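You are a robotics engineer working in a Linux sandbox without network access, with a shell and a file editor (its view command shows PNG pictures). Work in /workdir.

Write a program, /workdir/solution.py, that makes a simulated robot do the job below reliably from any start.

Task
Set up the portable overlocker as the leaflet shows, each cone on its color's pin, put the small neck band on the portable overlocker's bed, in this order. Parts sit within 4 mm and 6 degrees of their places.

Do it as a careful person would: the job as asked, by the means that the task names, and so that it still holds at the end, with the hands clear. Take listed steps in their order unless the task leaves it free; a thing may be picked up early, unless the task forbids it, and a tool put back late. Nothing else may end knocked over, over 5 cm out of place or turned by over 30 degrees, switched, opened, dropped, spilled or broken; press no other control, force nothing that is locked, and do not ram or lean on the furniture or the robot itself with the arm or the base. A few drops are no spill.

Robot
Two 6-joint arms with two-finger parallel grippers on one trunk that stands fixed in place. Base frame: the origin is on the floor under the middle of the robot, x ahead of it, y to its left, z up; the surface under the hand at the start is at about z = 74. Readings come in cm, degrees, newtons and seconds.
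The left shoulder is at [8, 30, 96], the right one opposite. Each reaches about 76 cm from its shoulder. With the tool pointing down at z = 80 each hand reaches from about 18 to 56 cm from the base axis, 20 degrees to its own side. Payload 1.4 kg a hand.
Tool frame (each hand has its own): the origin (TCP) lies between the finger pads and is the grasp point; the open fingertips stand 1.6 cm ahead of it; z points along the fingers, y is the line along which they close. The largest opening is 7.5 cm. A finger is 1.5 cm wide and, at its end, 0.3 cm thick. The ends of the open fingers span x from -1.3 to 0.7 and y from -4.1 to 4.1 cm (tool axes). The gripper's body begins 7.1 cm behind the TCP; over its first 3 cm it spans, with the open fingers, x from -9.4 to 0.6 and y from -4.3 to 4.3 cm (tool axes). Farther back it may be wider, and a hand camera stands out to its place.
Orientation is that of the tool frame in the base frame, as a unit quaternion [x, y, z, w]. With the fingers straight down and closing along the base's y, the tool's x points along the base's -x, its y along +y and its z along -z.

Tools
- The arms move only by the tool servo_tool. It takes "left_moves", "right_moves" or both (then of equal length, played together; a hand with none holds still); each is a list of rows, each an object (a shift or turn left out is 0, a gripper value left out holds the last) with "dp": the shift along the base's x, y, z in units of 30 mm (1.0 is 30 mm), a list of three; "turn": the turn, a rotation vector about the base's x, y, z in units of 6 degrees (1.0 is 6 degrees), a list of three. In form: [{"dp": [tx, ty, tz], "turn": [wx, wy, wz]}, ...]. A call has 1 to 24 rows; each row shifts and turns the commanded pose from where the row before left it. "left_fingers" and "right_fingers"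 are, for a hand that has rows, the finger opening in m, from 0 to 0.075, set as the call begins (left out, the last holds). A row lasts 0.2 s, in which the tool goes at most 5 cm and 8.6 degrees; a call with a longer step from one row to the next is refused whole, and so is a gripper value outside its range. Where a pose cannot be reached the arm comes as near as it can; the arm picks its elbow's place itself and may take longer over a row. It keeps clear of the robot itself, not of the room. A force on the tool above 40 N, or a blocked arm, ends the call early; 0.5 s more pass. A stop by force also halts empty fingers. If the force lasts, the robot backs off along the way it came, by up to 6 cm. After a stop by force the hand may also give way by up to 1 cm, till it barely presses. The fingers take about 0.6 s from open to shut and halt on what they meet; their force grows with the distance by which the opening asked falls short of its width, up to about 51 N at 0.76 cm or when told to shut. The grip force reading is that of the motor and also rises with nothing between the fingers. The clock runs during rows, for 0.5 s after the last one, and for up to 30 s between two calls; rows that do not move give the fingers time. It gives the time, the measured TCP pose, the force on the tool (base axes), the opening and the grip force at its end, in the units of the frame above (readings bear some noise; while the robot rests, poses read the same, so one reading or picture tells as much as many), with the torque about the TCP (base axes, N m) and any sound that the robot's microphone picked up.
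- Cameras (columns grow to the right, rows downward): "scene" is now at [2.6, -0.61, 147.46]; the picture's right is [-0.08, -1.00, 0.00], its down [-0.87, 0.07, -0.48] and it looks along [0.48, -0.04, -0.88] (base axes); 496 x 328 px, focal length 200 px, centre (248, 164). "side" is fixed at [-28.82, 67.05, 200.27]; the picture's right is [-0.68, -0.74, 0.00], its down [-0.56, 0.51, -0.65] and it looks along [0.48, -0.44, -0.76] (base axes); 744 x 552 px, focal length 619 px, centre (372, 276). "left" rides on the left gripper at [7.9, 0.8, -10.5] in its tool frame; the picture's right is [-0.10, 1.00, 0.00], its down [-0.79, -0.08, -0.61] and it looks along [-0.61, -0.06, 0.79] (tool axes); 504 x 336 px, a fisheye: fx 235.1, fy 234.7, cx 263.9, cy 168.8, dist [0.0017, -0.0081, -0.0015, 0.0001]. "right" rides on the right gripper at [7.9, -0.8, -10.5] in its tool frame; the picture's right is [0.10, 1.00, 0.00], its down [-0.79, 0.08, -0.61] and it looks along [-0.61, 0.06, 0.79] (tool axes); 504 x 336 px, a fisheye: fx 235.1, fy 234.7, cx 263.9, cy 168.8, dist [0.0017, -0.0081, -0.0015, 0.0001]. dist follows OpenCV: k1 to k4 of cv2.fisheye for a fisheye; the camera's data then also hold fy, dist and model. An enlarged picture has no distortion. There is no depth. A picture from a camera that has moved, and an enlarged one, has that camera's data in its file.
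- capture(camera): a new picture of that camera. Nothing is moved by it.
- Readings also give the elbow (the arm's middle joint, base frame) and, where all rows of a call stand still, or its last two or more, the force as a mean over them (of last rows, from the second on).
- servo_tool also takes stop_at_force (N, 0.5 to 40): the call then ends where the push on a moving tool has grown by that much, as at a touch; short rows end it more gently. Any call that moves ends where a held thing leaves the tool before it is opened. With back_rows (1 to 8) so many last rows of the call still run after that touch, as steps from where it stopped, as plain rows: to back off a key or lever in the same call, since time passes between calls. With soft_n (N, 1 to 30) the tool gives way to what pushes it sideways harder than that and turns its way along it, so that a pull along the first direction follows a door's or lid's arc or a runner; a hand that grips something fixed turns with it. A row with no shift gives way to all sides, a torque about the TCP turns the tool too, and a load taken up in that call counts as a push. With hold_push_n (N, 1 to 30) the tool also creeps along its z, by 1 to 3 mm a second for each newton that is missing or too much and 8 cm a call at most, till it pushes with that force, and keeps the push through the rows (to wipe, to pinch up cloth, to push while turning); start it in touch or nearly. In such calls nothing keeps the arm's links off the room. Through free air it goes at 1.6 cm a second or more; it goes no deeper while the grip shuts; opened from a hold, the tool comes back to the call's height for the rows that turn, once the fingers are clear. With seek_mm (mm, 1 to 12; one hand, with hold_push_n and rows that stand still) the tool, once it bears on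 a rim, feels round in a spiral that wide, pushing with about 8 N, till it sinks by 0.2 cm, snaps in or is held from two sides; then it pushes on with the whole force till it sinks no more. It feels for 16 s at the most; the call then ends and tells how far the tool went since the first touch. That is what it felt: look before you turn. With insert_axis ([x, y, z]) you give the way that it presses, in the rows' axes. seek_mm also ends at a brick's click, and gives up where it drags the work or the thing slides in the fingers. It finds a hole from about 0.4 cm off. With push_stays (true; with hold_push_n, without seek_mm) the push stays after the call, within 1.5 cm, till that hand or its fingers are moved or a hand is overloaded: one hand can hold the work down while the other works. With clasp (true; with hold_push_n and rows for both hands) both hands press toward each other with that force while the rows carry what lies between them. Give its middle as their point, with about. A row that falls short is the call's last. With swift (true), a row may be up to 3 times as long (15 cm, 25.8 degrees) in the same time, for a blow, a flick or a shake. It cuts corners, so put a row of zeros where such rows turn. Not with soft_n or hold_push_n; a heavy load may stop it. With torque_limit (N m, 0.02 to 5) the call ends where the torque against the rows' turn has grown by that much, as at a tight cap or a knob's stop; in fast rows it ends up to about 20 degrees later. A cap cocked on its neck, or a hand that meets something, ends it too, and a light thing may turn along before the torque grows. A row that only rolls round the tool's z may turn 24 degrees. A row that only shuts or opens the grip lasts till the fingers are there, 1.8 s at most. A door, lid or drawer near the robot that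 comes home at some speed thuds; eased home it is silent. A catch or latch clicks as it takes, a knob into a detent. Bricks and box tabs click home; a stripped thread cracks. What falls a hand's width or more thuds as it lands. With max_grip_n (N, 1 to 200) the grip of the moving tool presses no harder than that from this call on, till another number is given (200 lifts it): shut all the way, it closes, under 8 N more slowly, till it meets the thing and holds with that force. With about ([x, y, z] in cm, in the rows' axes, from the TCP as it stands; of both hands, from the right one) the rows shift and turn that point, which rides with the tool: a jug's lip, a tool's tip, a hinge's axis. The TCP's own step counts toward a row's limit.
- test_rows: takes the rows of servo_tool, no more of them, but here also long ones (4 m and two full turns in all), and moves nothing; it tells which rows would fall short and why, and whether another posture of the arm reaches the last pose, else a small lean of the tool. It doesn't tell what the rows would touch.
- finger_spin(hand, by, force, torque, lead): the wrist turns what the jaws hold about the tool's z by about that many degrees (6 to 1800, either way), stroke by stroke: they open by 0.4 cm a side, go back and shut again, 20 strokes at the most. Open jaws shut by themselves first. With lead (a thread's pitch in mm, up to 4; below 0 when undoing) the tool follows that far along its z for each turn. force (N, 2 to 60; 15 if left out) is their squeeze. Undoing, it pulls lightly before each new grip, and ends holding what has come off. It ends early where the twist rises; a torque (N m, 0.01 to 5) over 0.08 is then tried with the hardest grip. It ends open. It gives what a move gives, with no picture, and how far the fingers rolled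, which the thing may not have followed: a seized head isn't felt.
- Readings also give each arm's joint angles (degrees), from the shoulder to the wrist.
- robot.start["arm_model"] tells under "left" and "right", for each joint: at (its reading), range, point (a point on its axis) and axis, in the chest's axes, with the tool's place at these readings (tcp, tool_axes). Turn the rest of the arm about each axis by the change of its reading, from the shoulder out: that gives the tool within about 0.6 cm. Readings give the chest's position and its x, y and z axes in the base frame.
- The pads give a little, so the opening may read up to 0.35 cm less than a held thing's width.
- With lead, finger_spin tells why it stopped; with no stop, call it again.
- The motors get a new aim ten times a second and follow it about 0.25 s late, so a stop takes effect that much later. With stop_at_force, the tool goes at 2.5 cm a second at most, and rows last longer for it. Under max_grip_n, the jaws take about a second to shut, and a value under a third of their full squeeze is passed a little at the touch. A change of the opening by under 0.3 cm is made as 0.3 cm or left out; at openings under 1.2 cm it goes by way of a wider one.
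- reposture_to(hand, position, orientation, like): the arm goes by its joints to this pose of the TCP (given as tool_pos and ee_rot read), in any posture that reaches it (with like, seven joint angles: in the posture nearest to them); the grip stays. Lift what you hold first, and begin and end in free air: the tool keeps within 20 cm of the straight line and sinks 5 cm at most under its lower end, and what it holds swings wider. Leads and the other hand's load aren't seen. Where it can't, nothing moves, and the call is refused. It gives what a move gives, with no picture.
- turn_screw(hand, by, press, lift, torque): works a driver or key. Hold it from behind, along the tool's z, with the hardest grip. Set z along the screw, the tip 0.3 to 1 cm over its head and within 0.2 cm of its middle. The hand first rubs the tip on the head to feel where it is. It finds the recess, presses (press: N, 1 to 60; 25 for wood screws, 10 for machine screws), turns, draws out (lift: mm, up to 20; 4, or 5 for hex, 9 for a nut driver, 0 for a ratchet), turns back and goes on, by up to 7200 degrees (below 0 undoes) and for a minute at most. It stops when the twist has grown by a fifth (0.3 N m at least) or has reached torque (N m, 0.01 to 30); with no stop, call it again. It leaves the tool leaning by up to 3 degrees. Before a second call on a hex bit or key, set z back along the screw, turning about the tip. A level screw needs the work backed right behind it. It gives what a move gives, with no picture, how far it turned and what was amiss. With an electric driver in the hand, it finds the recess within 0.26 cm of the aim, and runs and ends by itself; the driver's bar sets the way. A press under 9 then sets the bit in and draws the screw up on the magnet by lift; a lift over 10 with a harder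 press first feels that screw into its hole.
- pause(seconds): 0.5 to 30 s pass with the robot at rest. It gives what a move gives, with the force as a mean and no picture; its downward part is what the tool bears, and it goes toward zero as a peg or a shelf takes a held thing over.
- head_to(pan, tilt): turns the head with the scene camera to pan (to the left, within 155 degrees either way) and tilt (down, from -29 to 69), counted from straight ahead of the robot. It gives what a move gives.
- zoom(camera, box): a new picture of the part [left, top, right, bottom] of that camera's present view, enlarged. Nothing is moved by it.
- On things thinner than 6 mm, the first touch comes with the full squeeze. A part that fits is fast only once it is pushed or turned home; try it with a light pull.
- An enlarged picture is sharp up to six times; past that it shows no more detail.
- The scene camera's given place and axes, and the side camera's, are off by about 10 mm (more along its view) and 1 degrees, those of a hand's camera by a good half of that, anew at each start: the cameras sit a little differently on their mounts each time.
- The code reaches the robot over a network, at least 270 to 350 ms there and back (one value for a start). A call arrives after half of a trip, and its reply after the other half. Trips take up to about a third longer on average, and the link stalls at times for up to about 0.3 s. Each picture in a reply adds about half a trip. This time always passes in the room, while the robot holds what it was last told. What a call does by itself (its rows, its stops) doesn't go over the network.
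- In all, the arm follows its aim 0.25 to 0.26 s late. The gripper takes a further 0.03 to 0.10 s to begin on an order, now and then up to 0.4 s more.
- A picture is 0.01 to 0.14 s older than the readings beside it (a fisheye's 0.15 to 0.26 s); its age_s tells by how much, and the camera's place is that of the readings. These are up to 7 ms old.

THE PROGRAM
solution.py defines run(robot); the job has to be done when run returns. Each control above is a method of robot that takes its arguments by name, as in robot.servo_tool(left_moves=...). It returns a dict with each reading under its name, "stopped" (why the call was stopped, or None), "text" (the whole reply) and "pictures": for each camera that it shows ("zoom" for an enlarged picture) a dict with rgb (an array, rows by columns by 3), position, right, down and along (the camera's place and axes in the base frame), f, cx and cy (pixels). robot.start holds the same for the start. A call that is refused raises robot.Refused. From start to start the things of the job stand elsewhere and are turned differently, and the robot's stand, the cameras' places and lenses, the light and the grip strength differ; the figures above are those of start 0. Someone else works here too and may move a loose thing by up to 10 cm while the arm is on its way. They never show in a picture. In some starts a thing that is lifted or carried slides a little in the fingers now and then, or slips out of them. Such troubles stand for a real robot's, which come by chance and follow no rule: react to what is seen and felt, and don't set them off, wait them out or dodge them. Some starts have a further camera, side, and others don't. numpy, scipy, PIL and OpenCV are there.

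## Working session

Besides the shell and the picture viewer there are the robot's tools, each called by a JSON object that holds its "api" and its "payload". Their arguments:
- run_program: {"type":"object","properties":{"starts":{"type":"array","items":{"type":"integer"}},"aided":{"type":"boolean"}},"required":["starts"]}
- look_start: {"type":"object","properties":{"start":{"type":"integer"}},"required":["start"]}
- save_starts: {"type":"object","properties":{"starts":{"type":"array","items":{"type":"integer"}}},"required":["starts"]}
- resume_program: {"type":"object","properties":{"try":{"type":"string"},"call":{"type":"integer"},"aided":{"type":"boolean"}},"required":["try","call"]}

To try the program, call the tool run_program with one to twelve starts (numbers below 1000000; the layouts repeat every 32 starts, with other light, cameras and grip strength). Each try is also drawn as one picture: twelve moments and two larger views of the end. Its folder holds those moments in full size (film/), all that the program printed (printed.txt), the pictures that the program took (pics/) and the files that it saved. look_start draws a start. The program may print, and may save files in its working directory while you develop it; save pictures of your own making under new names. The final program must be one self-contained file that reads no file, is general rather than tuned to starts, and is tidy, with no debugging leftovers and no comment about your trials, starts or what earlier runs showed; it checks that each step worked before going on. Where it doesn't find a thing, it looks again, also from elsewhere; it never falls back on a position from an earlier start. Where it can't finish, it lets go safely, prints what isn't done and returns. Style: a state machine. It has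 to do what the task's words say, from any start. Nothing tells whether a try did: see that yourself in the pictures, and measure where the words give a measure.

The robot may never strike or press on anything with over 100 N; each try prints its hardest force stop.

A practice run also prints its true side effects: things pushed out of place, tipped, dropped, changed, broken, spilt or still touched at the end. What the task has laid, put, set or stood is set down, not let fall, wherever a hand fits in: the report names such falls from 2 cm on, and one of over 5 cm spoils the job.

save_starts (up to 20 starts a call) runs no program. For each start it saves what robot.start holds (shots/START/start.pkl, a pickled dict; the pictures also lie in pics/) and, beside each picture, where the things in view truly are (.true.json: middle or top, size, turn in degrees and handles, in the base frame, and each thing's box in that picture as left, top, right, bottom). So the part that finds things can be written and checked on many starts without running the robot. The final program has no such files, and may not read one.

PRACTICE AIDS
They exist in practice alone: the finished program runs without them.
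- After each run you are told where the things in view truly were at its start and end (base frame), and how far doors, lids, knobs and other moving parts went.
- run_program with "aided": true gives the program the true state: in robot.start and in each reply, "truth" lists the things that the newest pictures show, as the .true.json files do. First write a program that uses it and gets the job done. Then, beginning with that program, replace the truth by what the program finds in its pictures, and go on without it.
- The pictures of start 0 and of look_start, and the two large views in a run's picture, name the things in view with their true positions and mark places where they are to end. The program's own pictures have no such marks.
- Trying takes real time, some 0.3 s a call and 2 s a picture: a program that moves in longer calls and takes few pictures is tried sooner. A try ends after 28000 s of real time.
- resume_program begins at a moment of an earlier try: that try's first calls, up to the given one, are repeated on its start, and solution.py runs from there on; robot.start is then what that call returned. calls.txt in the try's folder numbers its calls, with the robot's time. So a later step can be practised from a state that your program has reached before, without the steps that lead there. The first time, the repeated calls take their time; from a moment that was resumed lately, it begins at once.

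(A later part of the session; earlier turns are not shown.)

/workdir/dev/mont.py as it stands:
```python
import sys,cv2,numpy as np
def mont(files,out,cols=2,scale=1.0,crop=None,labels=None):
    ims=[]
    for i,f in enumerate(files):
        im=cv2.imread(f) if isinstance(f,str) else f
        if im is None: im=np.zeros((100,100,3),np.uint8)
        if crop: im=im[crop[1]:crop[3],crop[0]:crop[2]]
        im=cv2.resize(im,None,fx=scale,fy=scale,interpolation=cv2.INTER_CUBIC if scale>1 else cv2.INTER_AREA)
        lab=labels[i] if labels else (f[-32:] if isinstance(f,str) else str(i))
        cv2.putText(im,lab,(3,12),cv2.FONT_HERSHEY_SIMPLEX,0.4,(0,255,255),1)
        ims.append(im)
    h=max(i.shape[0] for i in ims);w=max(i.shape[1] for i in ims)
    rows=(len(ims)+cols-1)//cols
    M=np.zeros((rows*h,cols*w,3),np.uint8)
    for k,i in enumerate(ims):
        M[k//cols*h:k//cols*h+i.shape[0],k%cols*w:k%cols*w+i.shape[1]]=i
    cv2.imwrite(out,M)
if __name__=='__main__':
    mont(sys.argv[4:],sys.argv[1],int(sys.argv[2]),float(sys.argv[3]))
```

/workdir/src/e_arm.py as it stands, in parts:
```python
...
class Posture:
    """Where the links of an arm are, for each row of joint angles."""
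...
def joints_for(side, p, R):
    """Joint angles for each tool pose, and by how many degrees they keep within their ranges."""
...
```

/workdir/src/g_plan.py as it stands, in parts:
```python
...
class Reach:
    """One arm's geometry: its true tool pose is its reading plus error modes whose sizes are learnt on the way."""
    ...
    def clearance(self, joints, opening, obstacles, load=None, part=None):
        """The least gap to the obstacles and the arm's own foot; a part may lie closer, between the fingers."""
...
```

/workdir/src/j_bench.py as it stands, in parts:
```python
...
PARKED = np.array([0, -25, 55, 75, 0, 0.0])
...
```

```bash
cd /workdir && cat src/i_robot.py src/j_bench.py
```

```text
# --------------------------------------------------------------------------- driving the robot

STILL = {'dp': [0, 0, 0]}
MAX_ROWS = 24
PANORAMA_SCALE = 3


def row_of(twist):
    return {'dp': [float(v) / 3 for v in twist[:3]], 'turn': [float(v) / 6 for v in twist[3:]]}


def exposed_like(whole, tile):
    """The pixels of an enlarged picture, made as bright as they are in the whole one."""
    rgb, scale = np.asarray(tile['rgb'], np.float32), tile['f'] / whole.f[0]
    warp = np.c_[scale * np.eye(2), np.array([tile['cx'], tile['cy']]) - 0.5 - scale * whole.c]
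    model = cv2.warpAffine(whole.image, warp, rgb.shape[1::-1], borderMode=cv2.BORDER_REPLICATE)
    wanted, present = (cv2.GaussianBlur(image.mean(2), (0, 0), 25) + 1 for image in (model, rgb))
    return np.clip(rgb * (wanted / present)[..., None], 0, 255).astype(np.uint8)


class Arm(Reach):
    """An arm with its gripper and camera."""

    def __init__(self, rig, name, side):
        super().__init__(side)
        self.rig, self.name, self.joints = rig, name, None
        self.note(rig.robot.start)
        self.mount = self.given_mount = self.reading.inv() @ Picture(rig.robot.start['pictures'][name]).given
        self.white, self.calibrated = None, False

    def note(self, reply):
        """Takes over the readings; what was learnt of the last posture fades as the arm leaves it."""
        turn = Rotation.from_quat(reply[self.name + '_ee_rot']).as_matrix()
        self.reading = Pose(reply[self.name + '_tool_pos'], turn)
        self.opening, self.force = reply[self.name + '_opening'], np.array(reply[self.name + '_force'])
        before, self.joints = self.joints, joints_for(self.side, self.reading.p, self.reading.R)[0][0]
        if before is not None and norm(self.joints - before) > 0.15:
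            fading = np.ones(len(self.errors))
            fading[-6:] = 0.9 * np.exp(-norm(self.joints - before) / 40)
            self.errors = self.errors * fading
            self.doubt = self.doubt * np.outer(fading, fading) + np.diag(1 - fading ** 2)

    @property
    def modes(self):
        return Posture(self.side, self.joints).error_modes()[0]

    @property
    def tool(self):
        return self.reading.moved(self.modes @ self.errors)

    def bodies(self):
        """The hand, and the links with the camera, where they are now."""
        centres, radii = self.balls(self.joints, self.opening)
        chosen = np.r_[:len(LINK_RADII), -5:0]
        return [Body(hand_shapes(round(self.opening, 1)), self.tool), Body([Balls(centres[0, chosen], radii[chosen])])]

    def send(self, rows, opening=None, **options):
        if opening is not None:
            options[self.name + '_fingers'] = float(np.clip(opening, 0, MAX_OPENING)) / 100
        return self.rig.call('servo_tool', **{self.name + '_moves': rows}, **options)

    def fingers(self, opening, **options):
        return self.send([STILL] * 3, opening, **options)

    def follow(self, path, speed):
        """Runs along joint waypoints at about speed cm a row, slower at ends and bends; tells if the hand arrived."""
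        fine = np.vstack([a + np.outer(np.arange(50) / 50, b - a) for a, b in zip(path, path[1:])] + [path[-1]])
        posture = Posture(self.side, fine)
        turns = np.linalg.norm(spin_of(posture.R[1:] @ posture.R[:-1].transpose(0, 2, 1)), axis=1)
        steps = np.maximum(np.linalg.norm(np.diff(posture.p, axis=0), axis=1), turns / 2) / speed
        done = np.cumsum(steps) - steps / 2
        legs = np.diff(posture.p[::50], axis=0)
        bends = [done[50 * k] for k in range(1, len(legs)) if angle_between(legs[k - 1], legs[k]) > 40]
        steps = steps / np.clip(np.sqrt(np.abs(done[:, None] - [0, *bends, steps.sum()]).min(1) / 1.5), 0.35, 1)
        clock = np.r_[0, np.cumsum(steps)]
        ticks = np.linspace(0, clock[-1], int(clock[-1]) + 2)[1:]
        posture = Posture(self.side, np.array([np.interp(ticks, clock, column) for column in fine.T]).T)
        poses = [Pose(p, R) for p, R in zip(posture.p, posture.R)]
        for batch in np.array_split(np.arange(len(poses)), -(-len(poses) // MAX_ROWS)):
            stops = [self.reading] + [poses[k] for k in batch]
            reply = self.send([row_of(a.twist_to(b)) for a, b in zip(stops, stops[1:])])
            miss = self.reading.twist_to(stops[-1])
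            if reply['stopped'] or norm(miss[:3]) > 1.5 or norm(miss[3:]) > 4:
                return False
        return True

    def twist_to(self, target):
        """The change of the reading that brings the true tool to the target."""
        posture = Posture(self.side, self.joints_to(target.p[None], target.R[None])[0])
        return self.reading.twist_to(Pose(posture.p[0], posture.R[0]))

    def glide(self, target, speed=1.5, **options):
        """Goes straight to the target at speed cm a row."""
        twist = self.twist_to(target)
        count = min(int(max(norm(twist[:3]), norm(twist[3:]) / 2.5) / speed) + 1, MAX_ROWS)
        return self.send([row_of(twist / count)] * count, **options)

    def settle(self, target, point=(0, 0, 0), within=0.08, **options):
        """Glides to the target, and again while the given point of the hand lies off."""
        for _ in range(3):
            if self.glide(target, **options)['stopped']:
                return False
            if norm(self.tool(point) - target(point)) < within:
                break
        return norm(self.tool(point) - target(point)) < 0.6

    def picture(self):
        picture = Picture(self.rig.call('capture', camera=self.name)['pictures'][self.name], self.white)
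        picture.blockers = [self.bodies()[0], *self.rig.other(self).bodies()]
        self.place(picture)
        return picture

    def close_up(self, picture, point, half):
        """An enlargement round a point of the picture that was just taken."""
        centre = np.clip(picture.project(point), half, np.array(picture.free.shape[::-1]) - half)
        enlarged = Picture(self.rig.enlarged(self.name, centre - half, 2 * half), picture.white)
        enlarged.blockers = list(picture.blockers)
        self.place(enlarged)
        return enlarged

    def place(self, picture):
        """Gives a picture that was taken in the present posture its true place."""
        picture.pose = (picture.given @ self.given_mount.inv()).moved(self.modes @ self.errors) @ self.mount
        picture.blockers[0] = self.bodies()[0]

    def find_mount(self, picture):
        """Finds from the fingers' outline where the camera truly sits; tells how well that fitted."""
        picture.pose, blockers, picture.blockers = self.given_mount, picture.blockers, []
        fit = fit_pose(Body(finger_edges(self.opening)), [picture], spread(0.55, 0.4), pivot=self.given_mount.p)
        picture.blockers = blockers
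        return fit.quality, fit.pose.inv() @ self.given_mount

    def learn(self, picture, landmark, others):
        """Corrects the error modes by how a body of known place lies in the hand's picture."""
        modes, tool = self.modes, self.tool
        doubt = modes @ self.doubt @ modes.T
        unsure = np.trace(doubt[:3, :3]) > 0.15 or np.trace(doubt[3:, 3:]) > 0.8
        fit = fit_pose(landmark, [picture], doubt, others, tool.p, search=unsure)
        if fit.quality < 0.35 or fit.agreed < 40:
            return fit
        twist = tool.twist_to(landmark.pose @ fit.pose.inv() @ tool)
        link = self.doubt @ modes.T
        self.errors = self.errors + link @ np.linalg.solve(doubt, twist)
        self.doubt = self.doubt - link @ fit.information @ np.linalg.solve(np.eye(6) + doubt @ fit.information, link.T)
        self.place(picture)
        return fit


class Rig:
    """The robot's arms and its scene camera."""

    def __init__(self, robot):
        self.robot = robot
        self.arms = [Arm(self, 'left', 1), Arm(self, 'right', -1)]
        self.askew = Pose()  # the scene camera's true pose in its given one

    def other(self, arm):
        return self.arms[arm is self.arms[0]]

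    def call(self, control, **arguments):
        reply = getattr(self.robot, control)(**arguments)
        if 'left_tool_pos' in reply:
            for arm in self.arms:
                arm.note(reply)
        return reply

    def enlarged(self, camera, corner, size):
        return self.call('zoom', camera=camera, box=[float(v) for v in np.r_[corner, corner + size]])['pictures']['zoom']

    def panorama(self, points):
        """One sharp picture of the scene camera that holds these points, put together from enlarged ones."""
        whole = Picture(self.call('capture', camera='scene')['pictures']['scene'])
        pixels, size = whole.project(points), np.array(whole.free.shape[::-1])
        low, high = np.clip(pixels.min(0), 0, size), np.clip(pixels.max(0), 0, size)
        tile = size / PANORAMA_SCALE
        counts = np.clip(np.ceil((high - low) / tile - 0.1), 1, PANORAMA_SCALE).astype(int)
        corner = np.clip((low + high - counts * tile) / 2, 0, size - counts * tile)
        tiles = [[self.enlarged('scene', corner + tile * (column, row), tile) for column in range(counts[0])]
                 for row in range(counts[1])]
        picture = Picture({**tiles[0][0], 'rgb': np.vstack([np.hstack([exposed_like(whole, t) for t in row]) for row in tiles])})
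        picture.pose = picture.given @ self.askew
        picture.blockers = [body for arm in self.arms for body in arm.bodies()]
        return picture


# --------------------------------------------------------------------------- what is known of the bench

PARKED = np.array([0, -25, 55, 75, 0, 0.0])
HEAD_TILT = 55
FIELD = [(x, y, z) for x, z in ((17, TABLE_TOP), (80, TABLE_TOP), (66, TABLE_TOP + 29)) for y in (-80, 80)]


class Setback(Exception):
    """A step did not work as planned."""


class Part:
    """A thing of the job: loose, in an arm's hand at its grip, or in its seat on the machine."""

    def __init__(self, name, kind):
        self.name, self.kind, self.pose = name, kind, None
        self.arm = self.grasp = self.grip = self.seat = None
        self.score, self.seen_close = 0.0, False

    @property
    def body(self):
        return self.kind.body.at(self.pose)

    @property
    def middle(self):
        return self.pose(self.kind.middle)

    def ride(self):
        """Moves the part to where the hand has it now."""
        self.pose = self.arm.tool @ self.grip


class Bench:
    """The table with all on it, as the cameras show it."""

    def __init__(self, robot, parts):
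        self.rig, self.parts = Rig(robot), parts
        self.machine = self.table = self.block = None
        self.heaps, self.low_heaps, self.spots = [], [], None
        self.room = Body([Box((0, 130), (-130, 130), (60, TABLE_TOP)), Box((-9, 15.5), (-45, 45), (60, 84)),
                          Lathe(-5.5, 0, [(4.5, 80), (4.5, 160)])])
        self.generator = np.random.default_rng(0)
        self.heaps_yield = False

    def things(self, without=None):
        """The parts and the tree's block."""
        bodies = [part.body for part in self.parts if part.pose and part is not without]
        in_block = self.block and without and without.pose and norm(without.pose.p[:2] - self.block.pose.p[:2]) < 1.5
        return bodies + ([self.block] if self.block and not in_block else [])

    def scenery(self, without=None):
        heaps = self.low_heaps if self.heaps_yield else self.heaps
        return [self.room, *([self.machine] if self.machine else []), *self.things(without), *heaps]

    def obstacles(self, arm, without=None):
        other = self.rig.other(arm)
        return self.scenery(without) + [other.body(other.joints, other.opening)]

    def load(self, arm):
        return next((part for part in self.parts if part.arm is arm), None)

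    # ----- moving through free space

    def travel_to(self, arm, joints, speed=3.2):
        """Takes the arm round all obstacles to a posture."""
        held = self.load(arm)
        course = Course(arm, arm.joints, joints, arm.opening, self.obstacles(arm, held), held and held.grip(held.kind.skin))
        path = course.find() if course.end_gaps[1] > -0.3 else None
        if path is None:
            raise Setback('no free way for the %s arm' % arm.name)
        arrived = arm.follow(path, speed)
        if held:
            held.ride()
        if not arrived:
            raise Setback('the %s arm did not arrive' % arm.name)

    def go(self, arm, tool):
        joints, room = arm.joints_to(tool.p[None], tool.R[None])
        if room[0] < -1:
            raise Setback('out of reach of the %s arm' % arm.name)
        self.travel_to(arm, joints[0])

    def unfold(self, arm):
        """Draws the hand back and up before anything is known of the table."""
        arm.fingers(3.0)
        foot = arm_base(arm.side) * [1, 1, 0]
        arm.glide(Pose(foot + 24 * unit((arm.tool.p - foot) * [1, 1, 0]) + max(arm.tool.p[2], 91) * Z, arm.tool.R), 2.5)
        arm.glide(arm.tool.shifted(12 * Z), 2.5)
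        if not arm.follow([arm.joints, np.r_[arm.joints[0], PARKED[1:]], PARKED], 3.2):
            raise Setback('the %s arm did not get clear of the table' % arm.name)

    def park(self, arm):
        if travel(arm.joints, PARKED) > 3:
            self.travel_to(arm, PARKED)

    # ----- the scene camera

    def survey(self):
        """Finds the machine, the loose parts and what else is on the table."""
        picture = self.rig.panorama(FIELD)
        self.locate_machine(picture)
        if self.table is None:
            self.table = table_in(picture)
            (_, far), (right, left) = self.table
            self.room = Body(self.room.shapes + [Box((-60, 130), (right - 30, right), (0, 200)),
                                                 Box((30, 130), (left + 5, left + 30), (0, 200)),
                                                 Box((far, far + 30), (-130, 130), (0, 200))])
        for part in self.parts:
            if part.pose and not part.seat and not part.arm:
                score, pose = sight(picture, part.kind, part.pose, [self.machine, *self.things(part)])
                part.pose, part.seen_close = pose if score > max(0.65 * part.score, 0.3) else None, False
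        self.locate_lost(picture)
        area = self.unexplained(picture)
        blobs = clutter_in(picture, self.table, area)
        self.heaps, self.low_heaps = ([heap_over(picture, pixels, slope) for pixels in blobs] for slope in (2.2, 0.5))
        self.spots = bare_spots(picture, self.table, area)
        return picture

    def locate_machine(self, picture):
        """Finds the machine; the first time, its standing level on the table tells how the camera sits."""
        body = self.machine or Body(machine_shapes())
        fit = self.machine and fit_pose(body, [picture], spread(0.3, 0.4), self.things(), body.pose(MACHINE_MIDDLE), False)
        if not fit or fit.quality < 0.6:
            fit = find_machine(picture, body)
            if not fit or fit.quality < 0.45:
                raise Setback('the overlocker is not in sight')
            fit = fit_pose(body.at(fit.pose), [picture], spread(0.7, 1), pivot=fit.pose(MACHINE_MIDDLE), search=False)
        level = upright(np.r_[fit.pose(MACHINE_MIDDLE)[:2], TABLE_TOP + MACHINE_MIDDLE[2]], fit.pose.yaw) @ Pose(-MACHINE_MIDDLE)
        if not self.machine:
            picture.pose = level @ fit.pose.inv() @ picture.pose
            self.rig.askew = picture.given.inv() @ picture.pose
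        if not self.machine or norm(level.p - body.pose.p) > 0.4 or abs(wrap(level.yaw - body.pose.yaw)) > 0.8:
            self.machine = body.at(level)
        for part in self.parts:
            if part.seat:
                part.pose = self.machine.pose @ part.seat

    def unexplained(self, picture):
        return ~np.any([picture.silhouette(body, 3) for body in [self.machine, *self.things(), *picture.blockers]], axis=0)

    def locate_lost(self, picture):
        """Searches the picture for the parts whose places are not known."""
        for kind in dict.fromkeys(part.kind for part in self.parts if not part.pose):
            lost = [part for part in self.parts if part.kind is kind and not part.pose]
            for score, pose in sightings(picture, kind, self.table, self.unexplained(picture), [self.machine, *self.things()], len(lost)):
                middle = pose(kind.middle)
                if lost and score > 0.33 and all(norm(middle - part.middle) > 3 for part in self.parts if part.pose):
                    part = lost.pop()
                    part.pose, part.score, part.seen_close = pose, score, False
                    if kind.stand and pose.tilt < 10:
                        self.block = Body(kind.stand, pose)

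    # ----- the hands' cameras

    def viewpoint(self, arm, points, distances, taste=None, without=None):
        """A posture from which the arm's camera sees the points from such a distance, or None."""
        draw, count = self.generator, 2000
        R = about(2, draw.uniform(-130, 130, count)) @ about(1, -draw.uniform(0, 85, count)) @ POINTING_DOWN
        R = R @ about(2, draw.normal(0, 20, count))
        eyes = points.mean(0) - draw.uniform(*distances, (count, 1)) * (R @ arm.mount.R @ unit([0, -0.33, 1]))
        joints, room = arm.joints_to(eyes - R @ arm.mount.p, R)
        eyes, joints = eyes[room > 10], joints[room > 10]
        costs = travel(joints, arm.joints) / 60 + (joints[:, 4] / 80) ** 2 + (taste(joints, eyes) if taste else 0)
        best, order = (np.inf, None), np.argsort(costs)[:300]
        if len(order):
            order = order[arm.clearance(joints[order], arm.opening, self.obstacles(arm)) >= FAR - 0.01]
        blockers = self.obstacles(arm, without)[1:]
        for k in order[:60]:
            if costs[k] < best[0]:
                hidden = np.any([body.hides(points, eyes[k]) for body in blockers], axis=0).mean()
                if hidden < 0.7 and costs[k] + 5 * hidden < best[0]:
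                    best = costs[k] + 5 * hidden, joints[k]
        return best[1]

    def hand_look(self, arm):
        """A picture of the hand's camera, placed by the machine in it as far as that shows."""
        picture, held = arm.picture(), self.load(arm)
        arm.learn(picture, self.machine, self.things())
        if held:
            held.ride()
        return picture

    def calibrate(self, arm):
        """Finds the camera's mount and colour cast, then the arm's errors, from a few views of the machine."""
        marks = self.machine.pose([(x, 0, PLATE_TOP + 1) for x in (-12.2, -5.2, 5.2)] + [(-7, y, BED_TOP + 1) for y in (-10, -22)])

        def novelty(joints, eyes):
            modes = Posture(arm.side, joints).error_modes()
            return -0.5 * np.log(np.einsum('nij,jk,nik->n', modes, arm.doubt, modes)) + 3 * ramp(eyes[:, 2], 112, 100)

        mounts, whites, good = [], [], 0
        arm.fingers(3.0)
        for view in range(9):
            joints = self.viewpoint(arm, marks, (30, 44 + 3 * view), novelty)
            if joints is None:
                continue
            self.travel_to(arm, joints)
            picture = arm.picture()
            whites.append(picture.white)
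            if len(mounts) < 3:
                mounts.append(arm.find_mount(picture))
                arm.mount = max(mounts, key=lambda m: m[0])[1]
                arm.place(picture)
            good += arm.learn(picture, self.machine, self.things()).quality > 0.5
            if good == 4:
                arm.white, arm.calibrated = np.median(whites, 0), True
                return
        raise Setback('the %s camera does not find the machine' % arm.name)

    def refit(self, part, pictures, covariance, search=False):
        """Fits a part to the pictures; tells how well its outline agreed."""
        if part.kind.round:
            flat = turned(np.diag([1, 1, 1, 1, 1, 0.01]), part.pose.R)
            covariance = flat @ covariance @ flat
        fit = fit_pose(part.body, pictures, covariance, [self.machine, *self.things(part)], part.middle, search)
        if fit.quality > 0.25:
            part.pose = fit.pose
            if part.arm:
                part.grip = part.arm.tool.inv() @ part.pose
        return fit.quality

    def table_stops(self, part):
        """Poses in which the part may be put down on bare table near where it is."""
        (points, room), kind, chosen = self.spots, part.kind, []
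        needed = np.hypot(*np.sort(np.ptp(kind.skin, axis=0))[1:] / 2) + 1.5
        distance = np.linalg.norm(points - part.middle, axis=1) + 3 * np.abs(points[:, 0] - 35)
        for point in points[np.argsort(distance)][room[np.argsort(distance)] > needed]:
            if len(chosen) < 4 and all(norm(point - other) > 7 for other in chosen):
                chosen.append(point)
        return [Pose(point + rest.p - R @ kind.middle * [1, 1, 0], R)
                for point in chosen for rest in kind.rests if not kind.stand for R in kind.turnings(rest, 30)]

    def air_stops(self, part):
        """Poses in free air between the arms, where one may hand the part to the other."""
        kind, stops = part.kind, []
        for x, y, R in product((27, 34), (-20, -8, 4, 16), kind.turnings(kind.rests[0], 30)):
            pose = Pose((x, y, TABLE_TOP + 23) - R @ kind.middle, R)
            gaps = np.full(len(kind.skin), FAR)
            for body in self.scenery(part):
                body.limit(pose(kind.skin), gaps)
            if gaps.min() >= FAR:
                stops.append(pose)
        return stops
```

```bash
cd /workdir && cat src/k_skills.py src/l_job.py dev/dbg.py dev/build.py dev/lib.py
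```

```text
# --------------------------------------------------------------------------- the skills

class Hands(Bench):
    """What the arms can do with the parts."""

    def approach(self, part, arm, grasp, site):
        """Brings the open hand before the part and finds the part from there; tells if it lies as planned."""
        arm.fingers(grasp.opening, max_grip_n=200)
        self.go(arm, site.tool.shifted(site.way))
        before, tilt = part.pose, 7 if part.kind.round else 1.5
        doubt = spread(0.3, 2) if part.seen_close else spread((0.6, 0.6, 0.4), (tilt, tilt, 3))
        if self.refit(part, [self.hand_look(arm)], doubt, search=True) < 0.35:
            raise Setback('the %s is not where it was' % part.name)
        as_planned = norm(part.middle - before(part.kind.middle)) < 1.2 and norm(before.twist_to(part.pose)[3:]) < 7
        as_planned, part.seen_close = as_planned or part.seen_close, True
        return as_planned

    def close_in(self, part, arm, hold, way):
        """Brings the open hand by sight to its hold, a pose in the part's frame."""
        if not arm.settle((part.pose @ hold).shifted(0.38 * way), within=0.2):
            raise Setback('the hand did not get to the %s' % part.name)
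        if self.refit(part, [self.hand_look(arm)], spread(0.2, 1.5)) < 0.35:
            raise Setback('the %s is not where it was' % part.name)
        if not arm.settle(part.pose @ hold, within=0.15, stop_at_force=12):
            raise Setback('the hand met something at the %s' % part.name)

    def grip(self, part, arm, grasp, hold):
        """Shuts the fingers on the part, which is then this arm's load."""
        arm.fingers(0, max_grip_n=part.kind.squeeze)
        if abs(arm.opening - grasp.width) > 0.7:
            raise Setback('the grasp missed the %s' % part.name)
        centring = (hold.inv()(part.kind.middle) - arm.tool.local(part.middle))[1] * Y
        part.arm, part.grasp, part.grip = arm, grasp, (arm.tool.inv() @ part.pose).shifted(centring)
        part.ride()

    def lift(self, part, height):
        stopped = part.arm.glide(part.arm.tool.shifted(height * Z), 0.8)['stopped']
        part.ride()
        if stopped:
            raise Setback('the %s did not come up' % part.name)

    def let_go(self, part, way):
        """Opens the hand and draws it back."""
        arm, opening = part.arm, part.grasp.opening
        arm.fingers(opening)
        part.arm = part.grasp = part.grip = None
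        self.withdraw(arm, way)

    def withdraw(self, arm, way):
        if arm.glide(arm.tool.shifted(way), 1.2)['stopped']:
            raise Setback('the %s hand met something as it drew back' % arm.name)

    def see_held(self, part, search=False):
        """Finds with the hand's own camera how the part lies in it."""
        arm = part.arm
        if abs(arm.opening - part.grasp.width) > 0.8:
            raise Setback('the %s has slipped' % part.name)
        picture = self.hand_look(arm)
        for width in (1, 3):
            doubt = turned(spread(width * np.array([0.25, 0.08, 0.25]), width * np.array([1.5, 3, 1.5])), arm.tool.R)
            if self.refit(part, [picture], doubt, search or width > 1) > 0.45:
                return
        raise Setback('the %s is not in the hand as it was' % part.name)

    def watcher(self, part, point):
        """A way to find the held part's foot near the point from two sides, with the other hand's camera."""
        arm, postures, bearings = self.rig.other(part.arm), [], []
        marks = point + np.outer([0.3, 1.2, 2.2], Z)

        def taste(joints, eyes):
            views = unit(eyes - point)
            alike = sum(ramp(views @ bearing, 0.6, 0.95) for bearing in bearings)
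            return 6 * alike + 2 * ramp(views[:, 2], 0.6, 0.95) + np.linalg.norm(eyes - point, axis=1) / 12

        for _ in range(2):
            joints = self.viewpoint(arm, marks, (14, 34), taste, part)
            if joints is not None:
                p, R = arm.true_poses(Posture(arm.side, joints))
                postures.append(joints)
                bearings.append(unit(Pose(p[0], R[0])(arm.mount.p) - point))
        if not postures:
            return lambda: self.see_held(part)

        def watch():
            pictures = [part.arm.picture()] if len(postures) < 2 else []
            for joints in sorted(postures, key=lambda posture: travel(posture, arm.joints)):
                if travel(joints, arm.joints) > 1.5:
                    self.travel_to(arm, joints)
                picture = self.hand_look(arm)
                pictures += [picture, arm.close_up(picture, point + 1.5 * Z, 60)]
            if self.refit(part, pictures, spread(0.4, 1.5), search=True) < 0.3:
                raise Setback('the %s is not in the hand as it was' % part.name)

        return watch

    @staticmethod
    def tool_for(part, goal, near):
        """The tool pose, close to near in its turn, that puts the held part at the goal."""
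        now = near.R @ part.grip.R
        if part.kind.round:
            R = spin_onto(now[:, 2], goal.R[:, 2]) @ now
        else:
            R = max(goal.R @ part.kind.symmetries, key=lambda option: np.trace(option.T @ now))
        return Pose(goal.p, R) @ part.grip.inv()

    def line_up(self, part, goal, within, look):
        """Brings the held part to the goal by sight."""
        for _ in range(4):
            target = self.tool_for(part, goal, part.arm.tool)
            miss = part.pose.twist_to(target @ part.grip)
            if norm(miss[:2]) < within and abs(miss[2]) < 0.3 and norm(miss[3:]) < 1.5:
                return
            if not part.arm.settle(target, part.grip.p, 0.7 * within):
                raise Setback('the %s did not get over its place' % part.name)
            part.ride()
            look()

    def lower(self, part, goal, force):
        """Lowers the held part till it rests; tells how far over the goal that is."""
        part.arm.glide(self.tool_for(part, goal.shifted(-0.3 * Z), part.arm.tool), 0.45, stop_at_force=force)
        part.ride()
        return part.pose.p[2] - goal.p[2]

    def insert(self, part, step, goal):
        """Lines the held part up over its guide and lowers it to its seat; where it meets the rim, it tries again."""
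        over = goal.shifted((step.mouth + 0.7) * Z)
        look = self.watcher(part, goal.p + step.mouth * Z) if step.watched else lambda: self.see_held(part)
        for attempt in range(7):
            shift = 0.2 * (attempt > 1) * spin(Z * 144 * attempt) @ X
            if attempt or step.watched:
                look()
            self.line_up(part, over.shifted(shift), step.play, look)
            for force in (5, 8, 12):
                height = self.lower(part, goal.shifted(shift), force)
                if height < step.drop + 0.35:
                    return
                if abs(height - step.mouth) < 0.5:
                    break
            self.lift(part, max(step.mouth + 0.7 - height, 0.3))
        raise Setback('the %s does not go in' % part.name)


# --------------------------------------------------------------------------- the job

class Step:
    """A part of this kind goes to its seat, a pose in the machine's frame.

    It meets its guide mouth above the seat, has to be within play there, and is let go at most drop above the seat.
    The other hand watches a part that is held far from its foot.
    """

    def __init__(self, name, kind, seat, mouth, play, drop=0.0, watched=False):
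        self.name, self.kind, self.seat = name, kind, seat
        self.mouth, self.play, self.drop, self.watched = mouth, play, drop, watched
        self.part, self.setbacks = None, 0


def leaflet():
    """The stages of the job in their order; within a stage the order is free."""
    holder = holder_kind()
    return [
        [Step('bed extension', extension_kind(), upright((-13.1, -17, BASE_TOP), 90), 1.4, 0.08, drop=1.4)],
        [Step('trim catcher', catcher_kind(), Pose((9.6, -29.55, 0.9)), 1.3, 0.1)],
        [Step('cone holder', holder, Pose((x, 0, PLATE_TOP)), 7.5, 0.1) for x in PINS.values()],
        [Step(colour + ' cone', cone_kind(colour), Pose((x, 0, 3.9)), 7.1, 0.25) for colour, x in PINS.items()],
        [Step('thread tree', tree_kind(), Pose((0, 0, PLATE_TOP)), 3.2, 0.1, watched=True)],
        [Step('neck band', band_kind(), upright((-11, -17, BED_TOP), 90), 1.0, 0.5)]]


State = Enum('State', 'START SURVEY CALIBRATE PLAN APPROACH GRASP CARRY SEAT SET_DOWN HAND_OVER CHECK RECOVER GIVE_UP END')
SETBACKS_A_STEP = 8


class Job:
    """The state machine; each state has a method that does its work and returns the next state."""

    def __init__(self, robot):
        self.robot, self.stages = robot, leaflet()
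        self.steps = [step for stage in self.stages for step in stage]
        self.hands = Hands(robot, [Part(step.name, step.kind) for step in self.steps])
        self.arms = self.hands.rig.arms
        self.step, self.part, self.leg = self.steps[0], None, None

    def run(self):
        state = State.START
        while state is not State.END:
            try:
                state = getattr(self, state.name.lower())()
            except (Setback, self.robot.Refused) as trouble:
                print('setback:', trouble)
                self.step.setbacks += 1
                state = (State.END if state is State.GIVE_UP else
                         State.GIVE_UP if self.step.setbacks > SETBACKS_A_STEP else State.RECOVER)
        undone = [step.name for step in self.steps if not step.part]
        print('not done: ' + ', '.join(undone) if undone else 'all done')

    @property
    def goal(self):
        return self.hands.machine.pose @ self.step.seat

    def start(self):
        for arm in self.arms:
            self.hands.unfold(arm)
        self.hands.rig.call('head_to', pan=0, tilt=HEAD_TILT)
        return State.SURVEY

    def survey(self):
        for arm in sorted(self.arms, key=lambda arm: self.hands.load(arm) is not None):
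            self.hands.park(arm)
        self.hands.survey()
        if all(step.part for step in self.steps):
            return State.END
        return State.PLAN if all(arm.calibrated for arm in self.arms) else State.CALIBRATE

    def calibrate(self):
        for arm in self.arms[::-1]:
            if not arm.calibrated:
                self.hands.calibrate(arm)
                self.hands.park(arm)
        return State.PLAN

    def plan(self):
        """Chooses the next step of the present stage, a part for it, and the first leg of its way."""
        hands = self.hands
        steps = next(open_steps for stage in self.stages for open_steps in [[s for s in stage if not s.part]] if open_steps)
        busy = [part for part in hands.parts if part.arm or part.seen_close and part.pose and not part.seat]
        for hands.heaps_yield, self.step in product((False, True), steps):
            parts = [part for part in busy or hands.parts if part.kind is self.step.kind and part.pose and not part.seat]
            for self.part in sorted(parts, key=lambda part: -part.pose.p[0]):
                self.leg = self.first_leg()
                if self.leg:
                    return State.CARRY if self.part.arm else State.APPROACH
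        self.step = steps[0]
        raise Setback('no way to bring the %s to its place' % self.step.name)

    def first_leg(self):
        hands, part, step = self.hands, self.part, self.step
        held = part.arm and Hold(part.arm, part.grasp.at(part.grip.inv()), None, 0.0)
        planner = Planner(self.arms, part.kind, part.pose, self.goal.shifted(step.drop * Z), step.mouth - step.drop + 1,
                          hands.scenery(part), held)
        return planner.plan(hands.table_stops(part), hands.air_stops(part))

    def approach(self):
        leg = self.leg
        self.hands.park(self.hands.rig.other(leg.arm))
        self.hold = self.part.pose.inv() @ leg.pick.tool
        return State.GRASP if self.hands.approach(self.part, leg.arm, leg.grasp, leg.pick) else State.PLAN

    def grasp(self):
        hands, part, leg = self.hands, self.part, self.leg
        hands.close_in(part, leg.arm, self.hold, leg.pick.way)
        hands.grip(part, leg.arm, leg.grasp, self.hold)
        hands.lift(part, part.kind.lift)
        hands.see_held(part, search=True)
        return State.CARRY

    def carry(self):
        hands, part, leg = self.hands, self.part, self.leg
        hands.park(hands.rig.other(leg.arm))
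        rise = self.step.mouth - self.step.drop + 2 if leg.final else 0 if leg.taker else part.kind.lift
        hands.go(leg.arm, hands.tool_for(part, leg.target.shifted(rise * Z), leg.place.tool))
        hands.see_held(part, search=True)
        return State.SEAT if leg.final else State.HAND_OVER if leg.taker else State.SET_DOWN

    def seat(self):
        self.hands.insert(self.part, self.step, self.goal)
        self.hands.let_go(self.part, self.leg.place.way)
        return State.CHECK

    def check(self):
        """Looks whether the part that was let go sits in its seat."""
        hands, part, goal = self.hands, self.part, self.goal
        part.pose, part.seen_close = part.pose.shifted(-self.step.drop * Z), False
        quality = hands.refit(part, [hands.hand_look(self.leg.arm)], spread((0.25, 0.25, 0.4), 2), search=True)
        miss = goal.local(part.middle) - part.kind.middle
        turn = 0 if part.kind.round else wrap(part.pose.yaw - goal.yaw, 180)
        if quality < 0.3 or norm(miss[:2]) > 0.45 or abs(miss[2]) > 0.6 or max(part.pose.tilt, abs(turn)) > 6:
            raise Setback('the %s does not sit in its place' % part.name)
        self.step.part, part.seat, part.pose = part, self.step.seat, goal
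        return State.SURVEY

    def set_down(self):
        for force in (5, 8):
            if self.hands.lower(self.part, self.leg.target, force) < 0.4:
                break
        self.hands.let_go(self.part, self.leg.place.way)
        self.part.score = 0.0
        return State.SURVEY

    def hand_over(self):
        hands, part, giver, taker = self.hands, self.part, self.leg.arm, self.leg.taker
        hold, opening = self.leg.target.inv() @ taker.site.tool, part.grasp.opening
        if not part.kind.round and (part.pose.R.T @ self.leg.target.R)[0, 0] < 0:
            hold = Pose(R=spin(180 * Z)) @ hold
        part.seen_close = False
        hands.approach(part, taker.arm, taker.grasp, taker.site)
        hands.close_in(part, taker.arm, hold, taker.site.way)
        hands.grip(part, taker.arm, taker.grasp, hold)
        giver.fingers(opening)
        hands.withdraw(giver, self.leg.place.way)
        hands.see_held(part, search=True)
        hands.park(giver)
        return State.PLAN

    def recover(self):
        """Frees a hand that holds nothing, or no longer does."""
        for arm in self.arms:
            held = self.hands.load(arm)
            if held and arm.opening < 0.5 * held.grasp.width:
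                held.arm = held.grasp = held.grip = held.pose = None
            if not self.hands.load(arm):
                arm.fingers(max(arm.opening + 1.5, 3.0), max_grip_n=200)
        return State.SURVEY

    def give_up(self):
        return State.END


def run(robot):
    Job(robot).run()
import pickle,time,traceback,os
np.set_printoptions(suppress=True,precision=2,linewidth=200)
T0=time.time(); DBG={'n':0,'truth':None,'calls':0}; LOGF=open('log.txt','w')
def say(*a): print(f'[{DBG["calls"]}|{DBG.get("clock",0):.0f}|{time.time()-T0:.0f}]',*a,flush=True,file=LOGF)
_call=Rig.call
def call(self,control,**kw):
    try: r=_call(self,control,**kw)
    except Exception as e: say('REFUSED',control,e); raise
    DBG['calls']+=1; DBG['clock']=r.get('clock',DBG.get('clock',0))
    if r.get('truth') and r.get('pictures'): DBG['truth']=r['truth']
    if r.get('stopped'): say('STOPPED',str(r['stopped'])[:110])
    if 'sound' in r.get('text','').lower(): say('SOUND',[l for l in r['text'].split('\n') if 'sound' in l.lower()])
    DBG['last']=r
    return r
Rig.call=call
def overlay(pic,bodies,tag,others=(),scale=2):
    im=cv2.resize((255*(pic.rgb[...,::-1]/255.)**.75).astype(np.uint8),None,fx=scale,fy=scale,interpolation=cv2.INTER_CUBIC)
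    for b in bodies:
        e=Edges(pic,b,[o for o in bodies if o is not b]+list(others),b.pose.p)
        for u,w in zip(e.pixels,e.crease):
            cv2.circle(im,tuple(np.round(((u+.5)*scale-.5)*8).astype(int)),6,(255,255,0) if w else (255,0,255),-1,cv2.LINE_AA,3)
    cv2.imwrite(f'o{DBG["calls"]:04d}_{tag}.jpg',im,[1,85])
def true_machine():
    for t in DBG['truth'] or []:
        if 'top' in t: DBG['M']=upright(t['top'],t['yaw'])@Pose((11,17,-9.5))
    return DBG.get('M')
def versus(bench,part):
    M=true_machine()
    if M is None: return ''
    mine=bench.machine.pose.local(part.middle); C=[t for t in DBG['truth'] if t['name'].split()[-1]==part.name.split()[-1] and 'centre' in t]
    if not C: return 'untold'
    t=min(C,key=lambda t:norm(M.local(t['centre'])-mine))
    return f"err {mine-M.local(t['centre'])} true tilt {t.get('tilt')} yaw {t.get('yaw')}"
_refit=Bench.refit
def refit(self,part,pictures,cov,search=False):
    b=part.pose; q=_refit(self,part,pictures,cov,search); d=b.twist_to(part.pose)
    say(f'refit {part.name} q{q:.2f} at',self.machine.pose.local(part.pose.p),f't{part.pose.tilt:.1f} y{part.pose.yaw:.1f} d{norm(d[:3]):.2f}/{norm(d[3:]):.1f}',versus(self,part))
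    for i,p in enumerate(pictures): overlay(p,[part.body,self.machine],part.name.split()[-1]+str(i),self.things(part))
    return q
Bench.refit=refit
_learn=Arm.learn
def learn(self,pic,lm,others):
    b=self.tool; f=_learn(self,pic,lm,others); d=b.twist_to(self.tool)
    if (f.quality<.5 and f.agreed>15) or norm(d[:3])>.3 or norm(d[3:])>.6 or not self.calibrated: say(f'learn {self.name} q{f.quality:.2f} n{f.agreed:.0f}',d)
    if not self.calibrated: overlay(pic,[lm],'cal',others,1)
    return f
Arm.learn=learn
_fm=Arm.find_mount
def fm(self,pic):
    q,m=_fm(self,pic); say(f'mount {self.name} q{q:.2f}',self.given_mount.twist_to(m),pic.white); return q,m
Arm.find_mount=fm
_survey=Bench.survey
def survey(self):
    p=_survey(self); overlay(p,[self.machine]+[q.body for q in self.parts if q.pose],'survey',scale=1)
    lost=[q.name for q in self.parts if not q.pose]; say('survey M',self.machine.pose.p,f'{self.machine.pose.yaw:.1f}','lost',lost,'heaps',len(self.heaps))
    return p
Bench.survey=survey
_lower=Hands.lower
def lower(self,part,goal,force):
    h=_lower(self,part,goal,force); say(f'lower F{force} h {h:.2f}',goal.local(part.pose.p)[:2],part.arm.force); return h
Hands.lower=lower
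_grip=Hands.grip
def grip(self,part,arm,grasp,hold):
    try: _grip(self,part,arm,grasp,hold)
    finally: say('grip',arm.opening,'of',grasp.width)
Hands.grip=grip
def traced(name):
    f=getattr(Job,name)
    def g(self):
        if name not in('plan','survey'): say('==',name.upper(),self.step.name)
        try: r=f(self)
        except Setback as e: say('!! SETBACK',e); raise
        if name=='plan':
            l=self.leg; d=lambda s:s and f'{s.cost:.1f}(t{angle_between(s.tool.R[:,2],-Z):.0f} h{heading(s.tool.R[:,2]):.0f})'
            say(f'== PLAN {self.step.name} {l.cost:.1f} {l.arm.name} w{l.grasp.width}',self.part.pose.p,d(l.pick),d(l.place),'final' if l.final else f'via {l.target.p} {l.target.yaw:.0f}/{l.target.tilt:.0f}','air' if l.taker else '','yield' if self.hands.heaps_yield else '')
        return r
    setattr(Job,name,g)
for _s in State:
    if _s is not State.END: traced(_s.name.lower())
def txt(r): return (r['text'].split('clock')[0]+'|'+r['text'].split('head pan')[1][20:]).replace('\n',' ')[:600]
_run=run
def run(robot):
    try: _run(robot)
    finally: print(f'real {time.time()-T0:.0f}s, cpu {time.process_time():.0f}s, {DBG["calls"]} calls')
import glob,sys
s=''.join(open(f).read() for f in sorted(glob.glob('/workdir/src/[a-z]_*.py')))
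for f in sys.argv[1:]: s+='\n\n'+open('/workdir/dev/'+f+'.py').read()
open('/workdir/solution.py','w').write(s); compile(s,'solution.py','exec'); print(s.count('\n'),'lines')
import glob,os
import resource; resource.setrlimit(resource.RLIMIT_AS,(3000<<20,3000<<20)); os.environ["OPENBLAS_NUM_THREADS"]="1"
for f in sorted(glob.glob('/workdir/src/[a-z]_*.py')): exec(compile(open(f).read(),f,'exec'))
import pickle,sys,time,json
sys.path.insert(0,'/workdir/dev')
from mont import mont
np.set_printoptions(suppress=True,precision=2,linewidth=170)
def draw(pic,bodies,scale=1,others=(),gamma=1,shade=True):
    im=(255*(pic.rgb[...,::-1]/255.)**gamma).astype(np.uint8)
    if shade: im[pic.free==0,1]=np.minimum(im[pic.free==0,1],235)+20
    im=cv2.resize(im,None,fx=scale,fy=scale,interpolation=cv2.INTER_CUBIC)
    for b in bodies:
        e=Edges(pic,b,[o for o in bodies if o is not b]+list(others),b.pose.p)
        for u,w in zip(e.pixels,e.crease):
            cv2.circle(im,tuple(np.round(((u+.5)*scale-.5)*8).astype(int)),7,(255,255,0) if w else (255,0,255),-1,cv2.LINE_AA,3)
    return im
def load(f): return pickle.load(open(f,'rb'))
def first(d): return list(d['pictures'].values())[0]
def toolpose(d,h): return Pose(d[h+'_tool_pos'],Rotation.from_quat(d[h+'_ee_rot']).as_matrix())
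```

```bash
cd /workdir && sed -i 's/^PARKED = .*/PARKED = np.array([0, -20, 61, 69, 0, 0.0])/' src/j_bench.py && cat > tmp/t1.py <<'E'
exec(open('/workdir/dev/lib.py').read())
r=Reach(1); print(r.clearance(PARKED[None],3.0,[]), Posture(1,PARKED).p, joints_for(1,Posture(1,PARKED).p,Posture(1,PARKED).R))
E
python tmp/t1.py && python dev/build.py dbg
```

```text
[2.5] [[ 31.59  30.   130.88]] (array([[  0., -20.,  61.,  69.,  -0.,  -0.]]), array([3.]))
2263 lines
```

View /workdir/runs/014_start0/o0016_survey.jpg

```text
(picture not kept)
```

{"api": "run_program", "payload": {"starts": [0], "aided": true}}

```text
start 0: the program ran to its end; ended at 737 s after 622 calls; force stops 0; side effects: ps tray is still touched; picture: runs/015_start0/film.png
truly, at the start (base frame, cm): cone holder middle [27.5, 32.8, 76.5], turned 90.0 degrees; thread cone middle [51.5, 24.0, 80.4], turned 90.0 degrees; cone holder middle [27.5, 24.2, 76.5], turned 90.0 degrees; thread cone middle [42.5, 33.0, 80.4], turned 90.0 degrees; cone holder middle [25.2, 41.8, 75.7], turned 60.0 degrees; thread cone middle [56.0, 32.2, 80.4], turned -167.0 degrees; cone holder middle [34.5, 24.2, 76.5], turned 90.0 degrees; thread cone middle [42.5, 24.0, 80.4], turned 90.0 degrees; thread tree middle [52.1, -41.1, 89.0], turned 4.0 degrees; bed extension middle [51.0, -26.2, 78.4], turned -86.0 degrees; trim catcher middle [51.6, -34.4, 76.8], turned 4.0 degrees; small neck band middle [31.5, -29.3, 74.2], its own corners [[28.0, -37.2, 74.1], [34.6, -37.3, 74.1], [34.9, -37.2, 74.2], [28.3, -37.2, 74.3]], 55% lying open; portable overlocker's bed top [31.7, -3.3, 83.5], turned 0.0 degrees; cone board middle [40.0, 28.5, 75.1], turned -90.0 degrees; fittings board middle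 [51.5, -33.4, 76.0], turned -86.0 degrees; grey cardigan middle [54.5, 50.9, 76.8], its own corners (two of the hem, then the upper outer ends) [[55.3, 58.3, 74.3], [61.5, 43.0, 74.3], [54.4, 45.4, 74.5], [48.8, 51.1, 74.2]], the middle of its top edge [60.3, 53.6, 74.2], 16% lying open
truly, at the end (base frame, cm): cone holder middle [27.5, 32.8, 76.5], turned 90.0 degrees; thread cone middle [51.5, 24.0, 80.4], turned 90.0 degrees; cone holder middle [27.5, 24.2, 76.5], turned 90.0 degrees; thread cone middle [42.5, 33.0, 80.4], turned 90.0 degrees; cone holder middle [25.2, 41.8, 75.7], turned 60.0 degrees; thread cone middle [56.0, 32.2, 80.4], turned -167.0 degrees; cone holder middle [34.5, 24.2, 76.5], turned 90.0 degrees; thread cone middle [42.5, 24.0, 80.4], turned 90.0 degrees; thread tree middle [52.2, -41.4, 89.0], turned 8.0 degrees; bed extension middle [29.6, -3.4, 79.8], turned 0.0 degrees; trim catcher middle [51.8, -15.4, 78.4], turned 1.0 degrees; small neck band middle [31.5, -29.3, 74.2], its own corners [[28.0, -37.2, 74.1], [34.6, -37.3, 74.1], [34.9, -37.2, 74.2], [28.3, -37.2, 74.3]], 55% lying open; portable overlocker's bed top [31.7, -3.3, 83.5], turned 0.0 degrees; fittings board middle [51.5, -33.4, 76.0], turned -86.0 degrees; portable overlocker middle [43.5, -0.5, 86.7], turned 0.0 degrees; overlocker leaflet middle [79.8, -24.5, 87.3], turned -89.0 degrees
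setback: the trim catcher does not go in
setback: the trim catcher does not go in
setback: the trim catcher does not go in
setback: the trim catcher does not go in
setback: the trim catcher does not go in
setback: the trim catcher does not go in
setback: the trim catcher does not go in
setback: the trim catcher does not go in
setback: the trim catcher does not go in
not done: trim catcher, cone holder, cone holder, cone holder, cone holder, blue cone, green cone, red cone, yellow cone, thread tree, neck band
real 552s, cpu 37s, 622 calls
```

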